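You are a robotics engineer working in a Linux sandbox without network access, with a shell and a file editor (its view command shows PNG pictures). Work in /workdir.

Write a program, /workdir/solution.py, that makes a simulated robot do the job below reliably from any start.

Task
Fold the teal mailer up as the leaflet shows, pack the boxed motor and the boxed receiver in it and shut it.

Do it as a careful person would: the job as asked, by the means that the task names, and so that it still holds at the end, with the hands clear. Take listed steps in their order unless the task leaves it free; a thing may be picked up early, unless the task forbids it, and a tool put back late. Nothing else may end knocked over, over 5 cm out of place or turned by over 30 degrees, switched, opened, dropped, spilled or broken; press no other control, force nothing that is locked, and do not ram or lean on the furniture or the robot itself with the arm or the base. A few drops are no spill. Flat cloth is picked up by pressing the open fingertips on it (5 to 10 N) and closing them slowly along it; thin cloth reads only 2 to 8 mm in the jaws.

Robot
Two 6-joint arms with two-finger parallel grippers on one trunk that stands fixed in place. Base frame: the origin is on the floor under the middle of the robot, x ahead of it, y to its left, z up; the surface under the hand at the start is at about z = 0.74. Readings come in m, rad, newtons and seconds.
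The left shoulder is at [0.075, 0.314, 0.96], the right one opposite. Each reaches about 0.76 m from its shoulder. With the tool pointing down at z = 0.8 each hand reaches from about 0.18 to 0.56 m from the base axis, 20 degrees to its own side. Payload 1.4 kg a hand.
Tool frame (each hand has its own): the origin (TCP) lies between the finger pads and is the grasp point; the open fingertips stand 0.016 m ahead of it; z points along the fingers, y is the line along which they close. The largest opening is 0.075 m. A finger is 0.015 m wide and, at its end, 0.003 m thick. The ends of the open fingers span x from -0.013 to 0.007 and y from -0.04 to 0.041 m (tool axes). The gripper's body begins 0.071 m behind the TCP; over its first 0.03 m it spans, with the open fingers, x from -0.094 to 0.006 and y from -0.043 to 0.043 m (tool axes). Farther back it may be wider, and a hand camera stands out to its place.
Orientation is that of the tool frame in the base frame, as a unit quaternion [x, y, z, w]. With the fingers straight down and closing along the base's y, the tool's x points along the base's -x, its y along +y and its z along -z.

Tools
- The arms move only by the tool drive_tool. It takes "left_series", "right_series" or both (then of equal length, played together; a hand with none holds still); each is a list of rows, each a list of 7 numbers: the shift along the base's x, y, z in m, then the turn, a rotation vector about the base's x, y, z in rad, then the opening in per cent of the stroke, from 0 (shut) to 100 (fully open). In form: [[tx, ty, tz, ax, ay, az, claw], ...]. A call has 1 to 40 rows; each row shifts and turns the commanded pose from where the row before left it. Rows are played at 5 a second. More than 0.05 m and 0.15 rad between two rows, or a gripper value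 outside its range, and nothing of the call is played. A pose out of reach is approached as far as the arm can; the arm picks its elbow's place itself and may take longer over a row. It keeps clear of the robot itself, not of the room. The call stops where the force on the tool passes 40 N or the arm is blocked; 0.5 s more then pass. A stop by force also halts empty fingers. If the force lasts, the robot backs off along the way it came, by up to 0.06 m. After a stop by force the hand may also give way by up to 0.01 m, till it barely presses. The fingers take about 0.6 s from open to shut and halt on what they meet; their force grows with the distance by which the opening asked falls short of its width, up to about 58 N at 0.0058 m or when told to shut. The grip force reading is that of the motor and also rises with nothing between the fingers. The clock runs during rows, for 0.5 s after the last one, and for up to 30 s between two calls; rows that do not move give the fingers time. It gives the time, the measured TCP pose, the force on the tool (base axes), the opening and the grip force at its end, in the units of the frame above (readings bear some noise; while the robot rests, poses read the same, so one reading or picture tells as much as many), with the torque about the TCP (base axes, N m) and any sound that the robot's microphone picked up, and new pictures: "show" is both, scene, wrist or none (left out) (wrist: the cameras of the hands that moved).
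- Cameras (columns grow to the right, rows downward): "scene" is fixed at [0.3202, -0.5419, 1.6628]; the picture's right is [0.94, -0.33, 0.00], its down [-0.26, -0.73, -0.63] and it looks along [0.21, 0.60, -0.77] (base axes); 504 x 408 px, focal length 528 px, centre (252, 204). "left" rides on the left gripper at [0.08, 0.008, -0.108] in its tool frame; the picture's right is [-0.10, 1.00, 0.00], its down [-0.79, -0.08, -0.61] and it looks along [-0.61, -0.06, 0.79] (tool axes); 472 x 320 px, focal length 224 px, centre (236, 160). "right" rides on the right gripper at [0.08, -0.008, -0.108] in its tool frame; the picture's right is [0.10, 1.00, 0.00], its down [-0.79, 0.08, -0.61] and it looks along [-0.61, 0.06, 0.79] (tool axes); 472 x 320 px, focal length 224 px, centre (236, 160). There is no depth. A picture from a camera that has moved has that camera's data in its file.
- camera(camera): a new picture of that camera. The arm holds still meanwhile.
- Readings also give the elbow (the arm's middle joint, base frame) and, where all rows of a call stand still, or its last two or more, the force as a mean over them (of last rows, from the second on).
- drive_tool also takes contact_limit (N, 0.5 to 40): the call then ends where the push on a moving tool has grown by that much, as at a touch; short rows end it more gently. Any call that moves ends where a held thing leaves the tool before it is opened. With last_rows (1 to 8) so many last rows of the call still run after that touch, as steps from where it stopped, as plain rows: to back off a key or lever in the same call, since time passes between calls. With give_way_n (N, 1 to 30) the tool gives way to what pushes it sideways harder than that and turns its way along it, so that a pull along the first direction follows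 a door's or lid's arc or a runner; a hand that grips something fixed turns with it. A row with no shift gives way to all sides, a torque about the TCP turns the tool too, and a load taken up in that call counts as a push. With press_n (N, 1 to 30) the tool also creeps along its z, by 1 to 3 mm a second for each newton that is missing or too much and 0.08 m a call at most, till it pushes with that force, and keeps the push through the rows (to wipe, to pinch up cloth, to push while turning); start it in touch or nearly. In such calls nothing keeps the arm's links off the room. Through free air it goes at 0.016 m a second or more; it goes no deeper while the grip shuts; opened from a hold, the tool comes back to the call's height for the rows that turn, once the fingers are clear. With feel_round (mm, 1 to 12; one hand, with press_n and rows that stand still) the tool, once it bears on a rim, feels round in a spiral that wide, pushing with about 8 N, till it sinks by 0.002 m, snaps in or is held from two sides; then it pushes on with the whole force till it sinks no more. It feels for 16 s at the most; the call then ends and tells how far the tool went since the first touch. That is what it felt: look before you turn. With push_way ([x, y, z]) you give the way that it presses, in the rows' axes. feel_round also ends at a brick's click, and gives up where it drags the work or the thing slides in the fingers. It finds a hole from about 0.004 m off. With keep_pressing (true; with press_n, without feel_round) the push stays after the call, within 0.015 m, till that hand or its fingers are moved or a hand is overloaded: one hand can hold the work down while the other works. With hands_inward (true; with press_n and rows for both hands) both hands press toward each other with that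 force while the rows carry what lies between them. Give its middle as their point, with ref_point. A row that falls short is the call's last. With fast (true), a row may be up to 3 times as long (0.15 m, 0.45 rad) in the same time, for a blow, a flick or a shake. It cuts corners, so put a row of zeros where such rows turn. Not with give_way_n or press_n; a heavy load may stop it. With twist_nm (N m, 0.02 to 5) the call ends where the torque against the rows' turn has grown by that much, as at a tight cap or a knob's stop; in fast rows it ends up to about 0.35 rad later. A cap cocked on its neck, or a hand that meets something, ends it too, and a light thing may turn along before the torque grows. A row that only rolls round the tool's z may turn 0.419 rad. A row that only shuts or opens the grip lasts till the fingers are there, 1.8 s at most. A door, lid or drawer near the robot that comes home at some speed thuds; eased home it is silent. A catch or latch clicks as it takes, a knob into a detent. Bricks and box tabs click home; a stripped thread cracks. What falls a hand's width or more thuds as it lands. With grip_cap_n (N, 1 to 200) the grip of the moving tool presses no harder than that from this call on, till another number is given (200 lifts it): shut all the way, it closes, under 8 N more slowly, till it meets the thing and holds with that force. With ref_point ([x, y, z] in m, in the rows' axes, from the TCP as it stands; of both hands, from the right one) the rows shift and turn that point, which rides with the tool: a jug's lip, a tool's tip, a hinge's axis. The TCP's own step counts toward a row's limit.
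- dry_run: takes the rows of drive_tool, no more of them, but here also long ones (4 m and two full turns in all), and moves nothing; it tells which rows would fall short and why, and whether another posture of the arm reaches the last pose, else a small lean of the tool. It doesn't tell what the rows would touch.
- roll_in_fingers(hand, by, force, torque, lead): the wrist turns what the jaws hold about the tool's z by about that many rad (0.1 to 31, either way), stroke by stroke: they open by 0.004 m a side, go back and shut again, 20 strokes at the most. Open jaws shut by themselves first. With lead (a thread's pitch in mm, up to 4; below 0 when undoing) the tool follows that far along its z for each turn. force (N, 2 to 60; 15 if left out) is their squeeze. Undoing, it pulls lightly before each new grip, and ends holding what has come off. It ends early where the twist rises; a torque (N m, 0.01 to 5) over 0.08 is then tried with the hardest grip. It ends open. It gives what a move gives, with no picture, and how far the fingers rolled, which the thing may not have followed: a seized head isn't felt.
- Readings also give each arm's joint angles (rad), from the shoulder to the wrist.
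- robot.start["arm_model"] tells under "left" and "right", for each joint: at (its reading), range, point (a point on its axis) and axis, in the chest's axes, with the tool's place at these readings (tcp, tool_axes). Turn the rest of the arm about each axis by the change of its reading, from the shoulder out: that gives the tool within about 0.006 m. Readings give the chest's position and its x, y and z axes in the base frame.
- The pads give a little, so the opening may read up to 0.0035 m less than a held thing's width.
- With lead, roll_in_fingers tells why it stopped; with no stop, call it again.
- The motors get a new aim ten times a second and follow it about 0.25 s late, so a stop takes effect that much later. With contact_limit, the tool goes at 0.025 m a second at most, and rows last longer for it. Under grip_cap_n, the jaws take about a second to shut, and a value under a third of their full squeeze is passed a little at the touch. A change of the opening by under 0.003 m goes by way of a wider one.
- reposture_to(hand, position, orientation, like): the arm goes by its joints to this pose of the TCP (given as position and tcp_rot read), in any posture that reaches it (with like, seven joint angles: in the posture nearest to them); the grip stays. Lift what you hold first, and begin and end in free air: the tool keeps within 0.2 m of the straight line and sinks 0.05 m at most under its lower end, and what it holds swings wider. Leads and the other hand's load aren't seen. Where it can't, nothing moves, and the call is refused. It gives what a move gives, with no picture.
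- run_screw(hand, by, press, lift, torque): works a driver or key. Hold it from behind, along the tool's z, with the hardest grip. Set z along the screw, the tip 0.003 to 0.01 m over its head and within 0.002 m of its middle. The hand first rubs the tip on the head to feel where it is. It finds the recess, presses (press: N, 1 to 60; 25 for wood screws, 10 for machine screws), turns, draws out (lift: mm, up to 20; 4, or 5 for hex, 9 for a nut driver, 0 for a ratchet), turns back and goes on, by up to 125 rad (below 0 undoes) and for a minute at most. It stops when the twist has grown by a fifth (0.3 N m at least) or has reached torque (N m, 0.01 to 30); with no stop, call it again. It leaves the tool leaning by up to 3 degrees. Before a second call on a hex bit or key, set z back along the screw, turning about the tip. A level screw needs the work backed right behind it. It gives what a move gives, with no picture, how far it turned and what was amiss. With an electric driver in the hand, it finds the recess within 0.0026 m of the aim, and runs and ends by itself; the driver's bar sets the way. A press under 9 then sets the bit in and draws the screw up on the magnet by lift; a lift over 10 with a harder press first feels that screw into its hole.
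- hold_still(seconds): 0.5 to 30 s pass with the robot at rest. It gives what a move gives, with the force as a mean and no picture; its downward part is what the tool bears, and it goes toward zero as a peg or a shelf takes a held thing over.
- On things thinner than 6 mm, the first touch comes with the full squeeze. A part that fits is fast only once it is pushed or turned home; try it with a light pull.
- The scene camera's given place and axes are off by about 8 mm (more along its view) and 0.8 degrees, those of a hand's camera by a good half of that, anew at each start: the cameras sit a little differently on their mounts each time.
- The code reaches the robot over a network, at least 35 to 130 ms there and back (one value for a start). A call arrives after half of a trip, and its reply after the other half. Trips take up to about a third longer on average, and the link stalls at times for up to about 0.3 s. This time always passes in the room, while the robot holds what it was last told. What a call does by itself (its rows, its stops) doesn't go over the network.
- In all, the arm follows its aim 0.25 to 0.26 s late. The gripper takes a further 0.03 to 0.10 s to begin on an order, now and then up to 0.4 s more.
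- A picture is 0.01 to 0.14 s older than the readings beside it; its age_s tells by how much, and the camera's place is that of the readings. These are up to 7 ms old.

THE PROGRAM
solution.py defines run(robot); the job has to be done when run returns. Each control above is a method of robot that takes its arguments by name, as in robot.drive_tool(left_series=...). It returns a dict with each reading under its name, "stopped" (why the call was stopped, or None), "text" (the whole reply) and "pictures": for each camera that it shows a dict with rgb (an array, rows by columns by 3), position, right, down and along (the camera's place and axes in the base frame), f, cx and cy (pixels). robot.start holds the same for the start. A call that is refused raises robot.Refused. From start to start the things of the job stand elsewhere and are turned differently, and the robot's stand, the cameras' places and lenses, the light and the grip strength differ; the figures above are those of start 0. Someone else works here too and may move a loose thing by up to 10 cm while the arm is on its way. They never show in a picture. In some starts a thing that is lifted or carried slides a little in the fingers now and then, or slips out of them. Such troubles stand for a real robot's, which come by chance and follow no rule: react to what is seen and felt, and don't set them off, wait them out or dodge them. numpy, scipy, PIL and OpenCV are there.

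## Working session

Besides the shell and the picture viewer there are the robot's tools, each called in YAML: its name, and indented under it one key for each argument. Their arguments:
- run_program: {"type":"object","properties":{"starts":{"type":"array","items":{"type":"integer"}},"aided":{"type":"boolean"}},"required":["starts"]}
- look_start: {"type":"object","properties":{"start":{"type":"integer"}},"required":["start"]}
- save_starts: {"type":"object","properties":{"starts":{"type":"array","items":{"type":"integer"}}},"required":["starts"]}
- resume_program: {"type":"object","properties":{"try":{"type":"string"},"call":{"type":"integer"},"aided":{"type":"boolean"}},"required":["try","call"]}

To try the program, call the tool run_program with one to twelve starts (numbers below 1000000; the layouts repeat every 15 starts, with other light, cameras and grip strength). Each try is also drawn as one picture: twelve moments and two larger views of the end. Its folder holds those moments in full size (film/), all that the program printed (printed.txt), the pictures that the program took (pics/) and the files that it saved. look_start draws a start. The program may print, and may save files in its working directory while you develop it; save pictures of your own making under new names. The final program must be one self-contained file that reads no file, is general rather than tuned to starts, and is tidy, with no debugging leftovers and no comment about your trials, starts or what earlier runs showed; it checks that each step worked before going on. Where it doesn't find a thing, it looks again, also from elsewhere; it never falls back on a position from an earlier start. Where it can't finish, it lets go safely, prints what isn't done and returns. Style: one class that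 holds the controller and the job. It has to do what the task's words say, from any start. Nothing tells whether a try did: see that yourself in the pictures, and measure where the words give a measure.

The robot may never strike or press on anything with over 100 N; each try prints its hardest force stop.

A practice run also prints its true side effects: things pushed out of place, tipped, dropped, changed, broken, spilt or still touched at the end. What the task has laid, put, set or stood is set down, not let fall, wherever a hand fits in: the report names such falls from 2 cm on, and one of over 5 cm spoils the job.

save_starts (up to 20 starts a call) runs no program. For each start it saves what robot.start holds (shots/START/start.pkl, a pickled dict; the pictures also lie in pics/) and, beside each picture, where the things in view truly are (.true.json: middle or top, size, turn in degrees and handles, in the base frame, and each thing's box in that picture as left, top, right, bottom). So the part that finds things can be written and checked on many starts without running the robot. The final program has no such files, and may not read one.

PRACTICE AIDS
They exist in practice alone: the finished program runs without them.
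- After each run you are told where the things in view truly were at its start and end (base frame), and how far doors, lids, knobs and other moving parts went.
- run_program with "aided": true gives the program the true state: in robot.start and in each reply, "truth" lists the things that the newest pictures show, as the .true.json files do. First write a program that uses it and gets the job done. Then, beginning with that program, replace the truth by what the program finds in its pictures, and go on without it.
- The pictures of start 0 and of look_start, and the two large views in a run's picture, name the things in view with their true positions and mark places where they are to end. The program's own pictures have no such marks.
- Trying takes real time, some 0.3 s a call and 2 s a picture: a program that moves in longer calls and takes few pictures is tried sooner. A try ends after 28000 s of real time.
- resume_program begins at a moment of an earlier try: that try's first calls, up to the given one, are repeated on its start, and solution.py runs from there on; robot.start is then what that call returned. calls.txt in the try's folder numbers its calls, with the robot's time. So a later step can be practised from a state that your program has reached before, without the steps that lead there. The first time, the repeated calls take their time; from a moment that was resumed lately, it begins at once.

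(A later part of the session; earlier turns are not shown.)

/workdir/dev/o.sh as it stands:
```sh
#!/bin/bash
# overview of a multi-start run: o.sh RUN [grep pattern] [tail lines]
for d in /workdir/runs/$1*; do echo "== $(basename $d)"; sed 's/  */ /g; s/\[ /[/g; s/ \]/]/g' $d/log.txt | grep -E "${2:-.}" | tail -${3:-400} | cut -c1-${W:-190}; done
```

run_program:
  starts: [15,19,20,23,24,28]
  aided: true

```text
start 15: the program ran to its end; ended at 424 s after 213 calls; force stops 0; side effects: none; picture: runs/096_start15/film.png
truly, at the start (base frame, m): teal mailer middle [0.445, 0.081, 0.741], turned -65.0 degrees; boxed motor middle [0.509, 0.268, 0.75], turned 137.0 degrees; teal mailer inside top [0.449, 0.082, 0.743], turned -65.0 degrees; boxed receiver middle [0.626, -0.143, 0.748], turned 17.0 degrees; teal mailer left inner wall middle [0.372, 0.239, 0.742], turned to -0.0 degrees (shut 90.0, open 0.0); teal mailer left wall top middle [0.385, 0.211, 0.742], turned to -0.0 degrees (shut 90.0, open 0.0); teal mailer left outer wall middle [0.398, 0.182, 0.742], turned to 0.0 degrees (shut 90.0, open 0.0); teal mailer left front ear middle [0.339, 0.141, 0.742], turned to 0.0 degrees (shut 90.0, open 0.0); teal mailer left back ear middle [0.468, 0.2, 0.741], turned to 0.0 degrees (shut 90.0, open 0.0); red thumb nut middle [0.366, -0.455, 0.747], turned -90.0 degrees; red thumb nut middle [0.366, -0.403, 0.747], turned -90.0 degrees; guard post middle [0.44, -0.415, 0.784], turned -90.0 degrees; teal mailer front wall middle [0.379, 0.05, 0.742], turned to -0.0 degrees (shut 90.0, open 0.0); guard post middle [0.44, -0.46, 0.784], turned -90.0 degrees; guard post middle [0.44, -0.505, 0.784], turned -90.0 degrees; brass spacer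 block middle [0.366, -0.535, 0.746], turned -87.0 degrees
truly, at the end (base frame, m): teal mailer middle [0.413, 0.003, 0.741], turned -87.0 degrees; boxed motor middle [0.495, 0.298, 0.75], turned 76.0 degrees; teal mailer inside top [0.417, 0.003, 0.743], turned -87.0 degrees; boxed receiver middle [0.626, -0.143, 0.748], turned 17.0 degrees; teal mailer right inner wall middle [0.423, -0.171, 0.743], turned to -0.0 degrees (shut 90.0, open 0.0); teal mailer left inner wall middle [0.403, 0.178, 0.742], turned to -0.0 degrees (shut 90.0, open 0.0); teal mailer right wall top middle [0.422, -0.141, 0.742], turned to 0.3 degrees (shut 90.0, open 0.0); teal mailer left wall top middle [0.405, 0.147, 0.742], turned to -0.0 degrees (shut 90.0, open 0.0); teal mailer right front ear middle [0.386, -0.077, 0.772], turned to 95.1 degrees (shut 90.0, open 0.0); teal mailer left front ear middle [0.377, 0.081, 0.772], turned to 91.5 degrees (shut 90.0, open 0.0); teal mailer right outer wall middle [0.42, -0.109, 0.742], turned to 0.7 degrees (shut 90.0, open 0.0); teal mailer left outer wall middle [0.407, 0.115, 0.742], turned to 0.4 degrees (shut 90.0, open 0.0); teal mailer left back ear middle [0.462, 0.087, 0.773], turned to 85.4 degrees (shut 90.0, open 0.0); teal mailer right back ear middle [0.471, -0.075, 0.773], turned to 86.1 degrees (shut 90.0, open 0.0); teal mailer left lid wing middle [0.526, 0.102, 0.808], turned to 0.0 degrees (shut 90.0, open 0.0); teal mailer right lid wing middle [0.537, -0.082, 0.808], turned to 0.1 degrees (shut 90.0, open 0.0)
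truly, parts that move: teal mailer left inner wall turns from 90 (shut) to 0 (open) degrees: -0 at the start, -0 to -0 on the way, -0 at the end; teal mailer left wall top turns from 90 (shut) to 0 (open) degrees: -0 at the start, -0 to -0 on the way, -0 at the end; teal mailer left outer wall turns from 90 (shut) to 0 (open) degrees: 0 at the start, 0 to 0.6 on the way, 0.4 at the end; teal mailer left front ear turns from 90 (shut) to 0 (open) degrees: 0 at the start, 0 to 153.6 on the way, 91.5 at the end; teal mailer left back ear turns from 90 (shut) to 0 (open) degrees: 0 at the start, 0 to 143.7 on the way, 85.4 at the end; teal mailer front wall turns from 90 (shut) to 0 (open) degrees: -0 at the start, -0 to 132.1 on the way, 77.8 at the end; teal mailer right front ear turns from 90 (shut) to 0 (open) degrees: -0 at the start, -0 to 159.6 on the way, 95.1 at the end; teal mailer back wall turns from 90 (shut) to 0 (open) degrees: -0 at the start, -0 to 98.8 on the way, 39 at the end
Not done: an ear is not in

start 19: the program ran to its end; ended at 225 s after 131 calls; force stops 0; side effects: none; picture: runs/096_start19/film.png
truly, at the start (base frame, m): teal mailer middle [0.492, -0.094, 0.741], turned -33.0 degrees; boxed motor middle [0.445, 0.208, 0.75], turned -13.0 degrees; teal mailer inside top [0.494, -0.091, 0.743], turned -33.0 degrees; boxed receiver middle [0.5, -0.455, 0.748], turned -90.0 degrees; red thumb nut middle [0.366, -0.553, 0.747], turned -90.0 degrees; red thumb nut middle [0.366, -0.605, 0.747], turned -90.0 degrees; teal mailer left inner wall middle [0.346, 0.002, 0.741], turned to -0.0 degrees (shut 90.0, open 0.0); teal mailer left wall top middle [0.372, -0.015, 0.741], turned to -0.0 degrees (shut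 90.0, open 0.0); guard post middle [0.44, -0.565, 0.784], turned -90.0 degrees; guard post middle [0.44, -0.61, 0.784], turned -90.0 degrees; brass spacer block middle [0.366, -0.685, 0.746], turned -87.0 degrees; guard post middle [0.44, -0.655, 0.784], turned -90.0 degrees; teal mailer left outer wall middle [0.398, -0.032, 0.741], turned to -0.0 degrees (shut 90.0, open 0.0); teal mailer left back ear middle [0.449, 0.02, 0.741], turned to 0.0 degrees (shut 90.0, open 0.0); teal mailer left lid wing middle [0.494, 0.077, 0.741], turned to 0.0 degrees (shut 90.0, open 0.0); teal mailer left front ear middle [0.37, -0.099, 0.741], turned to -0.0 degrees (shut 90.0, open 0.0)
truly, at the end (base frame, m): teal mailer middle [0.42, -0.012, 0.742], turned -81.0 degrees; boxed motor middle [0.608, 0.248, 0.75], turned -14.0 degrees; teal mailer inside top [0.423, -0.012, 0.743], turned -81.0 degrees; boxed receiver middle [0.5, -0.455, 0.748], turned -90.0 degrees; teal mailer left outer wall middle [0.403, 0.098, 0.742], turned to 0.2 degrees (shut 90.0, open 0.0); teal mailer left wall top middle [0.398, 0.13, 0.742], turned to -0.0 degrees (shut 90.0, open 0.0); teal mailer right front ear middle [0.364, -0.121, 0.742], turned to 0.0 degrees (shut 90.0, open 0.0); teal mailer left inner wall middle [0.393, 0.16, 0.742], turned to -0.0 degrees (shut 90.0, open 0.0); teal mailer left front ear middle [0.334, 0.075, 0.742], turned to 0.0 degrees (shut 90.0, open 0.0); teal mailer right outer wall middle [0.436, -0.123, 0.742], turned to 0.0 degrees (shut 90.0, open 0.0); teal mailer right wall top middle [0.441, -0.155, 0.742], turned to -0.0 degrees (shut 90.0, open 0.0); teal mailer front wall middle [0.348, -0.023, 0.742], turned to 0.2 degrees (shut 90.0, open 0.0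); teal mailer left back ear middle [0.475, 0.096, 0.742], turned to 0.6 degrees (shut 90.0, open 0.0); teal mailer right inner wall middle [0.446, -0.185, 0.742], turned to -0.0 degrees (shut 90.0, open 0.0); teal mailer right back ear middle [0.505, -0.099, 0.742], turned to 0.4 degrees (shut 90.0, open 0.0); teal mailer back wall middle [0.492, -0.001, 0.742], turned to -0.0 degrees (shut 90.0, open 0.0)
truly, parts that move: teal mailer left inner wall turns from 90 (shut) to 0 (open) degrees: -0 at the start, -0 to -0 on the way, -0 at the end; teal mailer left wall top turns from 90 (shut) to 0 (open) degrees: -0 at the start, -0 to -0 on the way, -0 at the end; teal mailer left outer wall turns from 90 (shut) to 0 (open) degrees: -0 at the start, -0 to 0.2 on the way, 0.2 at the end; teal mailer left back ear turns from 90 (shut) to 0 (open) degrees: 0 at the start, 0 to 0.6 on the way, 0.6 at the end; teal mailer left lid wing turns from 90 (shut) to 0 (open) degrees: 0 at the start, 0 to 0.4 on the way, 0.4 at the end; teal mailer left front ear turns from 90 (shut) to 0 (open) degrees: -0 at the start, -0 to -0 on the way, 0 at the end; teal mailer front wall turns from 90 (shut) to 0 (open) degrees: 0 at the start, 0 to 0.2 on the way, 0.2 at the end; teal mailer right front ear turns from 90 (shut) to 0 (open) degrees: -0 at the start, -0 to -0 on the way, 0 at the end
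Not done: the blank does not follow the fingertips

start 20: the program ran to its end; ended at 144 s after 101 calls; force stops 0; side effects: none; picture: runs/096_start20/film.png
truly, at the start (base frame, m): teal mailer middle [0.387, 0.044, 0.741], turned -79.0 degrees; boxed motor middle [0.518, 0.308, 0.75], turned -123.0 degrees; teal mailer inside top [0.391, 0.045, 0.743], turned -79.0 degrees; boxed receiver middle [0.304, -0.157, 0.748], turned 91.0 degrees; pink drone battery middle [0.32, 0.57, 0.753], turned -93.0 degrees; stubby aerial middle [0.318, 0.66, 0.761], turned -90.0 degrees; teal mailer right front ear middle [0.336, -0.067, 0.741], turned to -0.0 degrees (shut 90.0, open 0.0); teal mailer front wall middle [0.316, 0.03, 0.741], turned to 0.0 degrees (shut 90.0, open 0.0); purple thumb nut middle [0.318, 0.713, 0.748], turned -90.0 degrees; yellow push-on propeller middle [0.448, 0.558, 0.748], turned -39.0 degrees; teal mailer right outer wall middle [0.408, -0.066, 0.741], turned to -0.0 degrees (shut 90.0, open 0.0); teal mailer right wall top middle [0.414, -0.097, 0.741], turned to -0.0 degrees (shut 90.0, open 0.0); teal mailer left front ear middle [0.298, 0.128, 0.741], turned to -0.0 degrees (shut 90.0, open 0.0); teal mailer right inner wall middle [0.42, -0.128, 0.741], turned to -0.0 degrees (shut 90.0, open 0.0); red push-on propeller middle [0.448, 0.683, 0.748], turned -70.0 degrees; teal mailer right back ear middle [0.476, -0.04, 0.741], turned to 0.0 degrees (shut 90.0, open 0.0)
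truly, at the end (base frame, m): teal mailer middle [0.386, -0.002, 0.742], turned -88.0 degrees; boxed motor middle [0.518, 0.308, 0.75], turned -123.0 degrees; teal mailer inside top [0.39, -0.002, 0.743], turned -88.0 degrees; boxed receiver middle [0.52, -0.291, 0.748], turned 18.0 degrees; teal mailer right front ear middle [0.319, -0.104, 0.742], turned to 0.0 degrees (shut 90.0, open 0.0); teal mailer left front ear middle [0.311, 0.094, 0.742], turned to 0.2 degrees (shut 90.0, open 0.0); teal mailer left wall top middle [0.38, 0.142, 0.742], turned to -0.0 degrees (shut 90.0, open 0.0); teal mailer left outer wall middle [0.381, 0.11, 0.742], turned to 0.4 degrees (shut 90.0, open 0.0); teal mailer right outer wall middle [0.391, -0.114, 0.742], turned to 0.0 degrees (shut 90.0, open 0.0); teal mailer left inner wall middle [0.379, 0.173, 0.742], turned to -0.0 degrees (shut 90.0, open 0.0); teal mailer right wall top middle [0.392, -0.146, 0.742], turned to -0.0 degrees (shut 90.0, open 0.0); teal mailer front wall middle [0.313, -0.005, 0.742], turned to 0.0 degrees (shut 90.0, open 0.0); teal mailer right inner wall middle [0.393, -0.177, 0.742], turned to -0.0 degrees (shut 90.0, open 0.0); teal mailer left back ear middle [0.453, 0.1, 0.742], turned to 0.8 degrees (shut 90.0, open 0.0); teal mailer right back ear middle [0.461, -0.098, 0.742], turned to 0.1 degrees (shut 90.0, open 0.0); teal mailer back wall middle [0.459, 0.001, 0.742], turned to 0.0 degrees (shut 90.0, open 0.0)
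truly, parts that move: teal mailer right front ear turns from 90 (shut) to 0 (open) degrees: -0 at the start, -0 to -0 on the way, 0 at the end; teal mailer front wall turns from 90 (shut) to 0 (open) degrees: 0 at the start, 0 to 0 on the way, 0 at the end; teal mailer right outer wall turns from 90 (shut) to 0 (open) degrees: -0 at the start, -0 to 0.2 on the way, 0 at the end; teal mailer right wall top turns from 90 (shut) to 0 (open) degrees: -0 at the start, -0 to -0 on the way, -0 at the end; teal mailer left front ear turns from 90 (shut) to 0 (open) degrees: -0 at the start, -0 to 0.2 on the way, 0.2 at the end; teal mailer right inner wall turns from 90 (shut) to 0 (open) degrees: -0 at the start, -0 to -0 on the way, -0 at the end; teal mailer right back ear turns from 90 (shut) to 0 (open) degrees: 0 at the start, 0 to 0.1 on the way, 0.1 at the end; teal mailer left inner wall turns from 90 (shut) to 0 (open) degrees: -0 at the start, -0 to -0 on the way, -0 at the end
Not done: an arm was stopped on its way

start 23: the program ran to its end; ended at 190 s after 114 calls; force stops 0; side effects: none; picture: runs/096_start23/film.png
truly, at the start (base frame, m): teal mailer middle [0.392, 0.039, 0.741], turned 8.0 degrees; boxed motor middle [0.281, 0.302, 0.75], turned -62.0 degrees; teal mailer inside top [0.392, 0.043, 0.743], turned 8.0 degrees; boxed receiver middle [0.402, -0.234, 0.748], turned -151.0 degrees; guard post middle [0.34, -0.46, 0.784], turned -90.0 degrees; guard post middle [0.34, -0.415, 0.784], turned -90.0 degrees; guard post middle [0.34, -0.505, 0.784], turned -90.0 degrees; red thumb nut middle [0.266, -0.455, 0.747], turned -90.0 degrees; red thumb nut middle [0.266, -0.403, 0.747], turned -90.0 degrees; teal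 mailer lid middle [0.372, 0.182, 0.741], turned to -0.0 degrees (shut 90.0, open 0.0); teal mailer tuck flap middle [0.363, 0.249, 0.741], turned to -0.0 degrees (shut 90.0, open 0.0); teal mailer back wall middle [0.382, 0.111, 0.741], turned to -0.0 degrees (shut 90.0, open 0.0); brass spacer block middle [0.266, -0.535, 0.746], turned -87.0 degrees; teal mailer left lid wing middle [0.281, 0.169, 0.741], turned to 0.0 degrees (shut 90.0, open 0.0); teal mailer right lid wing middle [0.464, 0.194, 0.741], turned to 0.0 degrees (shut 90.0, open 0.0); teal mailer left back ear middle [0.284, 0.096, 0.741], turned to 0.0 degrees (shut 90.0, open 0.0)
truly, at the end (base frame, m): teal mailer middle [0.392, -0.032, 0.741], turned -69.0 degrees; boxed motor middle [0.281, 0.302, 0.75], turned -62.0 degrees; teal mailer inside top [0.396, -0.031, 0.743], turned -69.0 degrees; boxed receiver middle [0.48, -0.303, 0.748], turned -169.0 degrees; teal mailer left outer wall middle [0.352, 0.072, 0.742], turned to 0.0 degrees (shut 90.0, open 0.0); teal mailer left wall top middle [0.34, 0.102, 0.742], turned to -0.0 degrees (shut 90.0, open 0.0); teal mailer right front ear middle [0.362, -0.15, 0.742], turned to 0.1 degrees (shut 90.0, open 0.0); teal mailer left inner wall middle [0.329, 0.131, 0.742], turned to -0.0 degrees (shut 90.0, open 0.0); teal mailer left back ear middle [0.423, 0.086, 0.742], turned to 1.0 degrees (shut 90.0, open 0.0); teal mailer front wall middle [0.325, -0.058, 0.742], turned to 0.3 degrees (shut 90.0, open 0.0); teal mailer right outer wall middle [0.433, -0.136, 0.742], turned to 0.3 degrees (shut 90.0, open 0.0); teal mailer right wall top middle [0.444, -0.166, 0.742], turned to -0.0 degrees (shut 90.0, open 0.0); teal mailer left front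 ear middle [0.29, 0.034, 0.742], turned to 0.1 degrees (shut 90.0, open 0.0); teal mailer right inner wall middle [0.456, -0.195, 0.742], turned to -0.0 degrees (shut 90.0, open 0.0); teal mailer left lid wing middle [0.493, 0.106, 0.742], turned to 0.6 degrees (shut 90.0, open 0.0); teal mailer right back ear middle [0.495, -0.098, 0.742], turned to 0.5 degrees (shut 90.0, open 0.0)
truly, parts that move: teal mailer lid turns from 90 (shut) to 0 (open) degrees: -0 at the start, -0 to 0.1 on the way, 0.1 at the end; teal mailer tuck flap turns from 90 (shut) to 0 (open) degrees: -0 at the start, -0 to 0.1 on the way, 0.1 at the end; teal mailer back wall turns from 90 (shut) to 0 (open) degrees: -0 at the start, -0.1 to -0 on the way, 0 at the end; teal mailer left lid wing turns from 90 (shut) to 0 (open) degrees: 0 at the start, 0 to 0.6 on the way, 0.6 at the end; teal mailer right lid wing turns from 90 (shut) to 0 (open) degrees: 0 at the start, 0 to 0.3 on the way, 0.3 at the end; teal mailer left back ear turns from 90 (shut) to 0 (open) degrees: 0 at the start, 0 to 1 on the way, 1 at the end; teal mailer left front ear turns from 90 (shut) to 0 (open) degrees: -0 at the start, -0 to 0.1 on the way, 0.1 at the end; teal mailer left outer wall turns from 90 (shut) to 0 (open) degrees: -0 at the start, -0 to 0.2 on the way, 0 at the end
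Not done: the blank does not follow the fingertips

start 24: the program ran to its end; ended at 68 s after 53 calls; force stops 0; side effects: none; picture: runs/096_start24/film.png
truly, at the start (base frame, m): teal mailer middle [0.472, -0.129, 0.741], turned -139.0 degrees; boxed motor middle [0.514, 0.189, 0.75], turned 75.0 degrees; teal mailer inside top [0.475, -0.132, 0.743], turned -139.0 degrees; boxed receiver middle [0.397, -0.39, 0.748], turned 28.0 degrees; pink drone battery middle [0.42, 0.42, 0.753], turned -93.0 degrees; stubby aerial middle [0.418, 0.51, 0.761], turned -90.0 degrees; teal mailer right inner wall middle [0.341, -0.244, 0.741], turned to -0.0 degrees (shut 90.0, open 0.0); teal mailer right wall top middle [0.364, -0.224, 0.741], turned to -0.0 degrees (shut 90.0, open 0.0); teal mailer right outer wall middle [0.388, -0.203, 0.741], turned to -0.0 degrees (shut 90.0, open 0.0); teal mailer right front ear middle [0.351, -0.14, 0.741], turned to -0.0 degrees (shut 90.0, open 0.0); purple thumb nut middle [0.418, 0.563, 0.748], turned -90.0 degrees; teal mailer right back ear middle [0.445, -0.248, 0.741], turned to 0.0 degrees (shut 90.0, open 0.0); yellow push-on propeller middle [0.548, 0.408, 0.748], turned -39.0 degrees; teal mailer right lid wing middle [0.498, -0.298, 0.741], turned to 0.0 degrees (shut 90.0, open 0.0); teal mailer front wall middle [0.424, -0.074, 0.741], turned to 0.0 degrees (shut 90.0, open 0.0); teal mailer back wall middle [0.52, -0.183, 0.741], turned to -0.0 degrees (shut 90.0, open 0.0)
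truly, at the end (base frame, m): teal mailer middle [0.472, -0.129, 0.741], turned -139.0 degrees; boxed motor middle [0.509, 0.296, 0.75], turned 165.0 degrees; teal mailer inside top [0.475, -0.132, 0.743], turned -139.0 degrees; boxed receiver middle [0.397, -0.39, 0.748], turned 28.0 degrees; red thumb nut middle [0.416, -0.503, 0.747], turned -90.0 degrees; yellow push-on propeller middle [0.548, 0.408, 0.748], turned -39.0 degrees; guard post middle [0.49, -0.515, 0.784], turned -90.0 degrees; teal mailer right lid wing middle [0.498, -0.298, 0.741], turned to 0.0 degrees (shut 90.0, open 0.0); teal mailer right inner wall middle [0.341, -0.244, 0.741], turned to -0.0 degrees (shut 90.0, open 0.0); teal mailer right back ear middle [0.445, -0.248, 0.741], turned to 0.0 degrees (shut 90.0, open 0.0); guard post middle [0.49, -0.56, 0.784], turned -90.0 degrees; teal mailer right wall top middle [0.364, -0.224, 0.741], turned to -0.0 degrees (shut 90.0, open 0.0); teal mailer right outer wall middle [0.388, -0.203, 0.741], turned to -0.0 degrees (shut 90.0, open 0.0); yellow push-on propeller middle [0.674, 0.412, 0.748], turned -8.0 degrees; teal mailer lid middle [0.568, -0.237, 0.741], turned to -0.0 degrees (shut 90.0, open 0.0); red push-on propeller middle [0.548, 0.533, 0.748], turned -70.0 degrees
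truly, parts that move: teal mailer right inner wall turns from 90 (shut) to 0 (open) degrees: -0 at the start, -0 to -0 on the way, -0 at the end; teal mailer right wall top turns from 90 (shut) to 0 (open) degrees: -0 at the start, -0 to -0 on the way, -0 at the end; teal mailer right outer wall turns from 90 (shut) to 0 (open) degrees: -0 at the start, -0 to -0 on the way, -0 at the end; teal mailer right front ear turns from 90 (shut) to 0 (open) degrees: -0 at the start, -0 to -0 on the way, -0 at the end; teal mailer right back ear turns from 90 (shut) to 0 (open) degrees: 0 at the start, 0 to 0 on the way, 0 at the end; teal mailer right lid wing turns from 90 (shut) to 0 (open) degrees: 0 at the start, 0 to 0 on the way, 0 at the end; teal mailer front wall turns from 90 (shut) to 0 (open) degrees: 0 at the start, 0 to 0 on the way, 0 at the end; teal mailer back wall turns from 90 (shut) to 0 (open) degrees: -0 at the start, -0 to -0 on the way, -0 at the end
Not done: the left hand cannot reach its place

start 28: the program ran to its end; ended at 270 s after 154 calls; force stops 0; side effects: none; picture: runs/096_start28/film.png
truly, at the start (base frame, m): teal mailer middle [0.468, -0.016, 0.741], turned 103.0 degrees; boxed motor middle [0.307, 0.187, 0.75], turned -104.0 degrees; teal mailer inside top [0.464, -0.017, 0.743], turned 103.0 degrees; boxed receiver middle [0.389, -0.21, 0.748], turned -70.0 degrees; teal mailer left lid wing middle [0.348, -0.138, 0.741], turned to 0.0 degrees (shut 90.0, open 0.0); teal mailer right lid wing middle [0.307, 0.042, 0.741], turned to 0.0 degrees (shut 90.0, open 0.0); teal mailer right back ear middle [0.376, 0.065, 0.741], turned to 0.0 degrees (shut 90.0, open 0.0); teal mailer left back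 ear middle [0.421, -0.128, 0.741], turned to 0.0 degrees (shut 90.0, open 0.0); teal mailer right inner wall middle [0.429, 0.154, 0.741], turned to -0.0 degrees (shut 90.0, open 0.0); teal mailer right wall top middle [0.436, 0.124, 0.741], turned to -0.0 degrees (shut 90.0, open 0.0); teal mailer right outer wall middle [0.443, 0.093, 0.741], turned to -0.0 degrees (shut 90.0, open 0.0); teal mailer lid middle [0.327, -0.048, 0.741], turned to -0.0 degrees (shut 90.0, open 0.0); teal mailer tuck flap middle [0.261, -0.063, 0.741], turned to -0.0 degrees (shut 90.0, open 0.0); teal mailer left wall top middle [0.5, -0.156, 0.741], turned to -0.0 degrees (shut 90.0, open 0.0); teal mailer left outer wall middle [0.493, -0.125, 0.741], turned to -0.0 degrees (shut 90.0, open 0.0); teal mailer left inner wall middle [0.507, -0.186, 0.741], turned to -0.0 degrees (shut 90.0, open 0.0)
truly, at the end (base frame, m): teal mailer middle [0.435, 0.073, 0.741], turned 176.0 degrees; boxed motor middle [0.461, 0.3, 0.75], turned -14.0 degrees; teal mailer inside top [0.435, 0.069, 0.743], turned 176.0 degrees; boxed receiver middle [0.469, -0.285, 0.748], turned -165.0 degrees; teal mailer right front ear middle [0.341, 0.151, 0.742], turned to 0.2 degrees (shut 90.0, open 0.0); teal mailer tuck flap middle [0.42, -0.138, 0.742], turned to 0.4 degrees (shut 90.0, open 0.0); teal mailer front wall middle [0.44, 0.146, 0.742], turned to 0.3 degrees (shut 90.0, open 0.0); teal mailer right outer wall middle [0.323, 0.081, 0.742], turned to 0.1 degrees (shut 90.0, open 0.0); teal mailer right lid wing middle [0.333, -0.064, 0.742], turned to 0.5 degrees (shut 90.0, open 0.0); teal mailer right wall top middle [0.291, 0.083, 0.742], turned to 0.0 degrees (shut 90.0, open 0.0); teal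 mailer lid middle [0.425, -0.071, 0.741], turned to 0.0 degrees (shut 90.0, open 0.0); teal mailer right inner wall middle [0.26, 0.085, 0.742], turned to -0.0 degrees (shut 90.0, open 0.0); teal mailer right back ear middle [0.331, 0.009, 0.742], turned to 0.7 degrees (shut 90.0, open 0.0); teal mailer left lid wing middle [0.517, -0.077, 0.742], turned to 0.5 degrees (shut 90.0, open 0.0); teal mailer left front ear middle [0.539, 0.138, 0.742], turned to 0.5 degrees (shut 90.0, open 0.0); yellow push-on propeller middle [0.398, 0.408, 0.748], turned -39.0 degrees
truly, parts that move: teal mailer left lid wing turns from 90 (shut) to 0 (open) degrees: 0 at the start, 0 to 0.5 on the way, 0.5 at the end; teal mailer right lid wing turns from 90 (shut) to 0 (open) degrees: 0 at the start, 0 to 0.5 on the way, 0.5 at the end; teal mailer right back ear turns from 90 (shut) to 0 (open) degrees: 0 at the start, 0 to 0.7 on the way, 0.7 at the end; teal mailer left back ear turns from 90 (shut) to 0 (open) degrees: 0 at the start, 0 to 0.8 on the way, 0.8 at the end; teal mailer right inner wall turns from 90 (shut) to 0 (open) degrees: -0 at the start, -0 to -0 on the way, -0 at the end; teal mailer right wall top turns from 90 (shut) to 0 (open) degrees: -0 at the start, -0 to -0 on the way, 0 at the end; teal mailer right outer wall turns from 90 (shut) to 0 (open) degrees: -0 at the start, -0 to 0.1 on the way, 0.1 at the end; teal mailer lid turns from 90 (shut) to 0 (open) degrees: -0 at the start, -0.1 to 0.1 on the way, 0 at the end
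Not done: the hand cameras did not find the blank
```

```bash
cd /workdir; dev/o.sh 096 "MARK|FAILED|END|target"
```

```text
== 096_start15
20 MARK cal1 t=18
28 target (405, 0) room [300.8 200. 116.]
53 MARK cleared t=74
103 MARK s1 t=142
133 MARK back t=213
158 MARK s2 t=281
213 FAILED fold_all_ears an ear is not in 
== 096_start19
20 MARK cal1 t=20
28 target (405, 0) room [285. 56. 210.]
61 MARK cleared t=102
131 FAILED lay_out the blank does not follow the fingertips 
== 096_start20
19 MARK cal1 t=18
27 target (405, 0) room [273.6 127.8 64.9]
52 MARK cleared t=73
101 FAILED lay_out an arm was stopped on its way 
== 096_start23
19 MARK cal1 t=18
27 target (395, 0) room [200. 123.8 93.]
44 MARK cleared t=56
114 FAILED lay_out the blank does not follow the fingertips 
== 096_start24
20 MARK cal1 t=18
28 target (405, 0) room [335. 100. 210.]
53 MARK cleared t=68
53 FAILED lay_out the left hand cannot reach its place ('UNREACH', 'left', array([-77., -7., 51.]), array([0.58, 1.41, 0.27, 1.06, 1.35, 0.49]), 1)
== 096_start28
20 MARK cal1 t=18
28 target (370, 0) room [175. 100. 75.]
70 MARK cleared t=99
154 FAILED lay_out the hand cameras did not find the blank 
```

```bash
cd /workdir; ls; wc -l src/*.py
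```

```text
dev
pics
runs
shots
solution.py
src
start0
   161 src/0_head.py
   207 src/1_arm.py
   349 src/2_see.py
   114 src/3_cal.py
   231 src/4_boxes.py
    83 src/4_lay.py
    69 src/5_tools.py
   165 src/6_walls.py
   131 src/7_sides.py
   123 src/8_lid.py
   119 src/8_run.py
     3 src/9_tail.py
   113 src/dev.py
    10 src/ed.py
    25 src/mk.py
  1903 total
```

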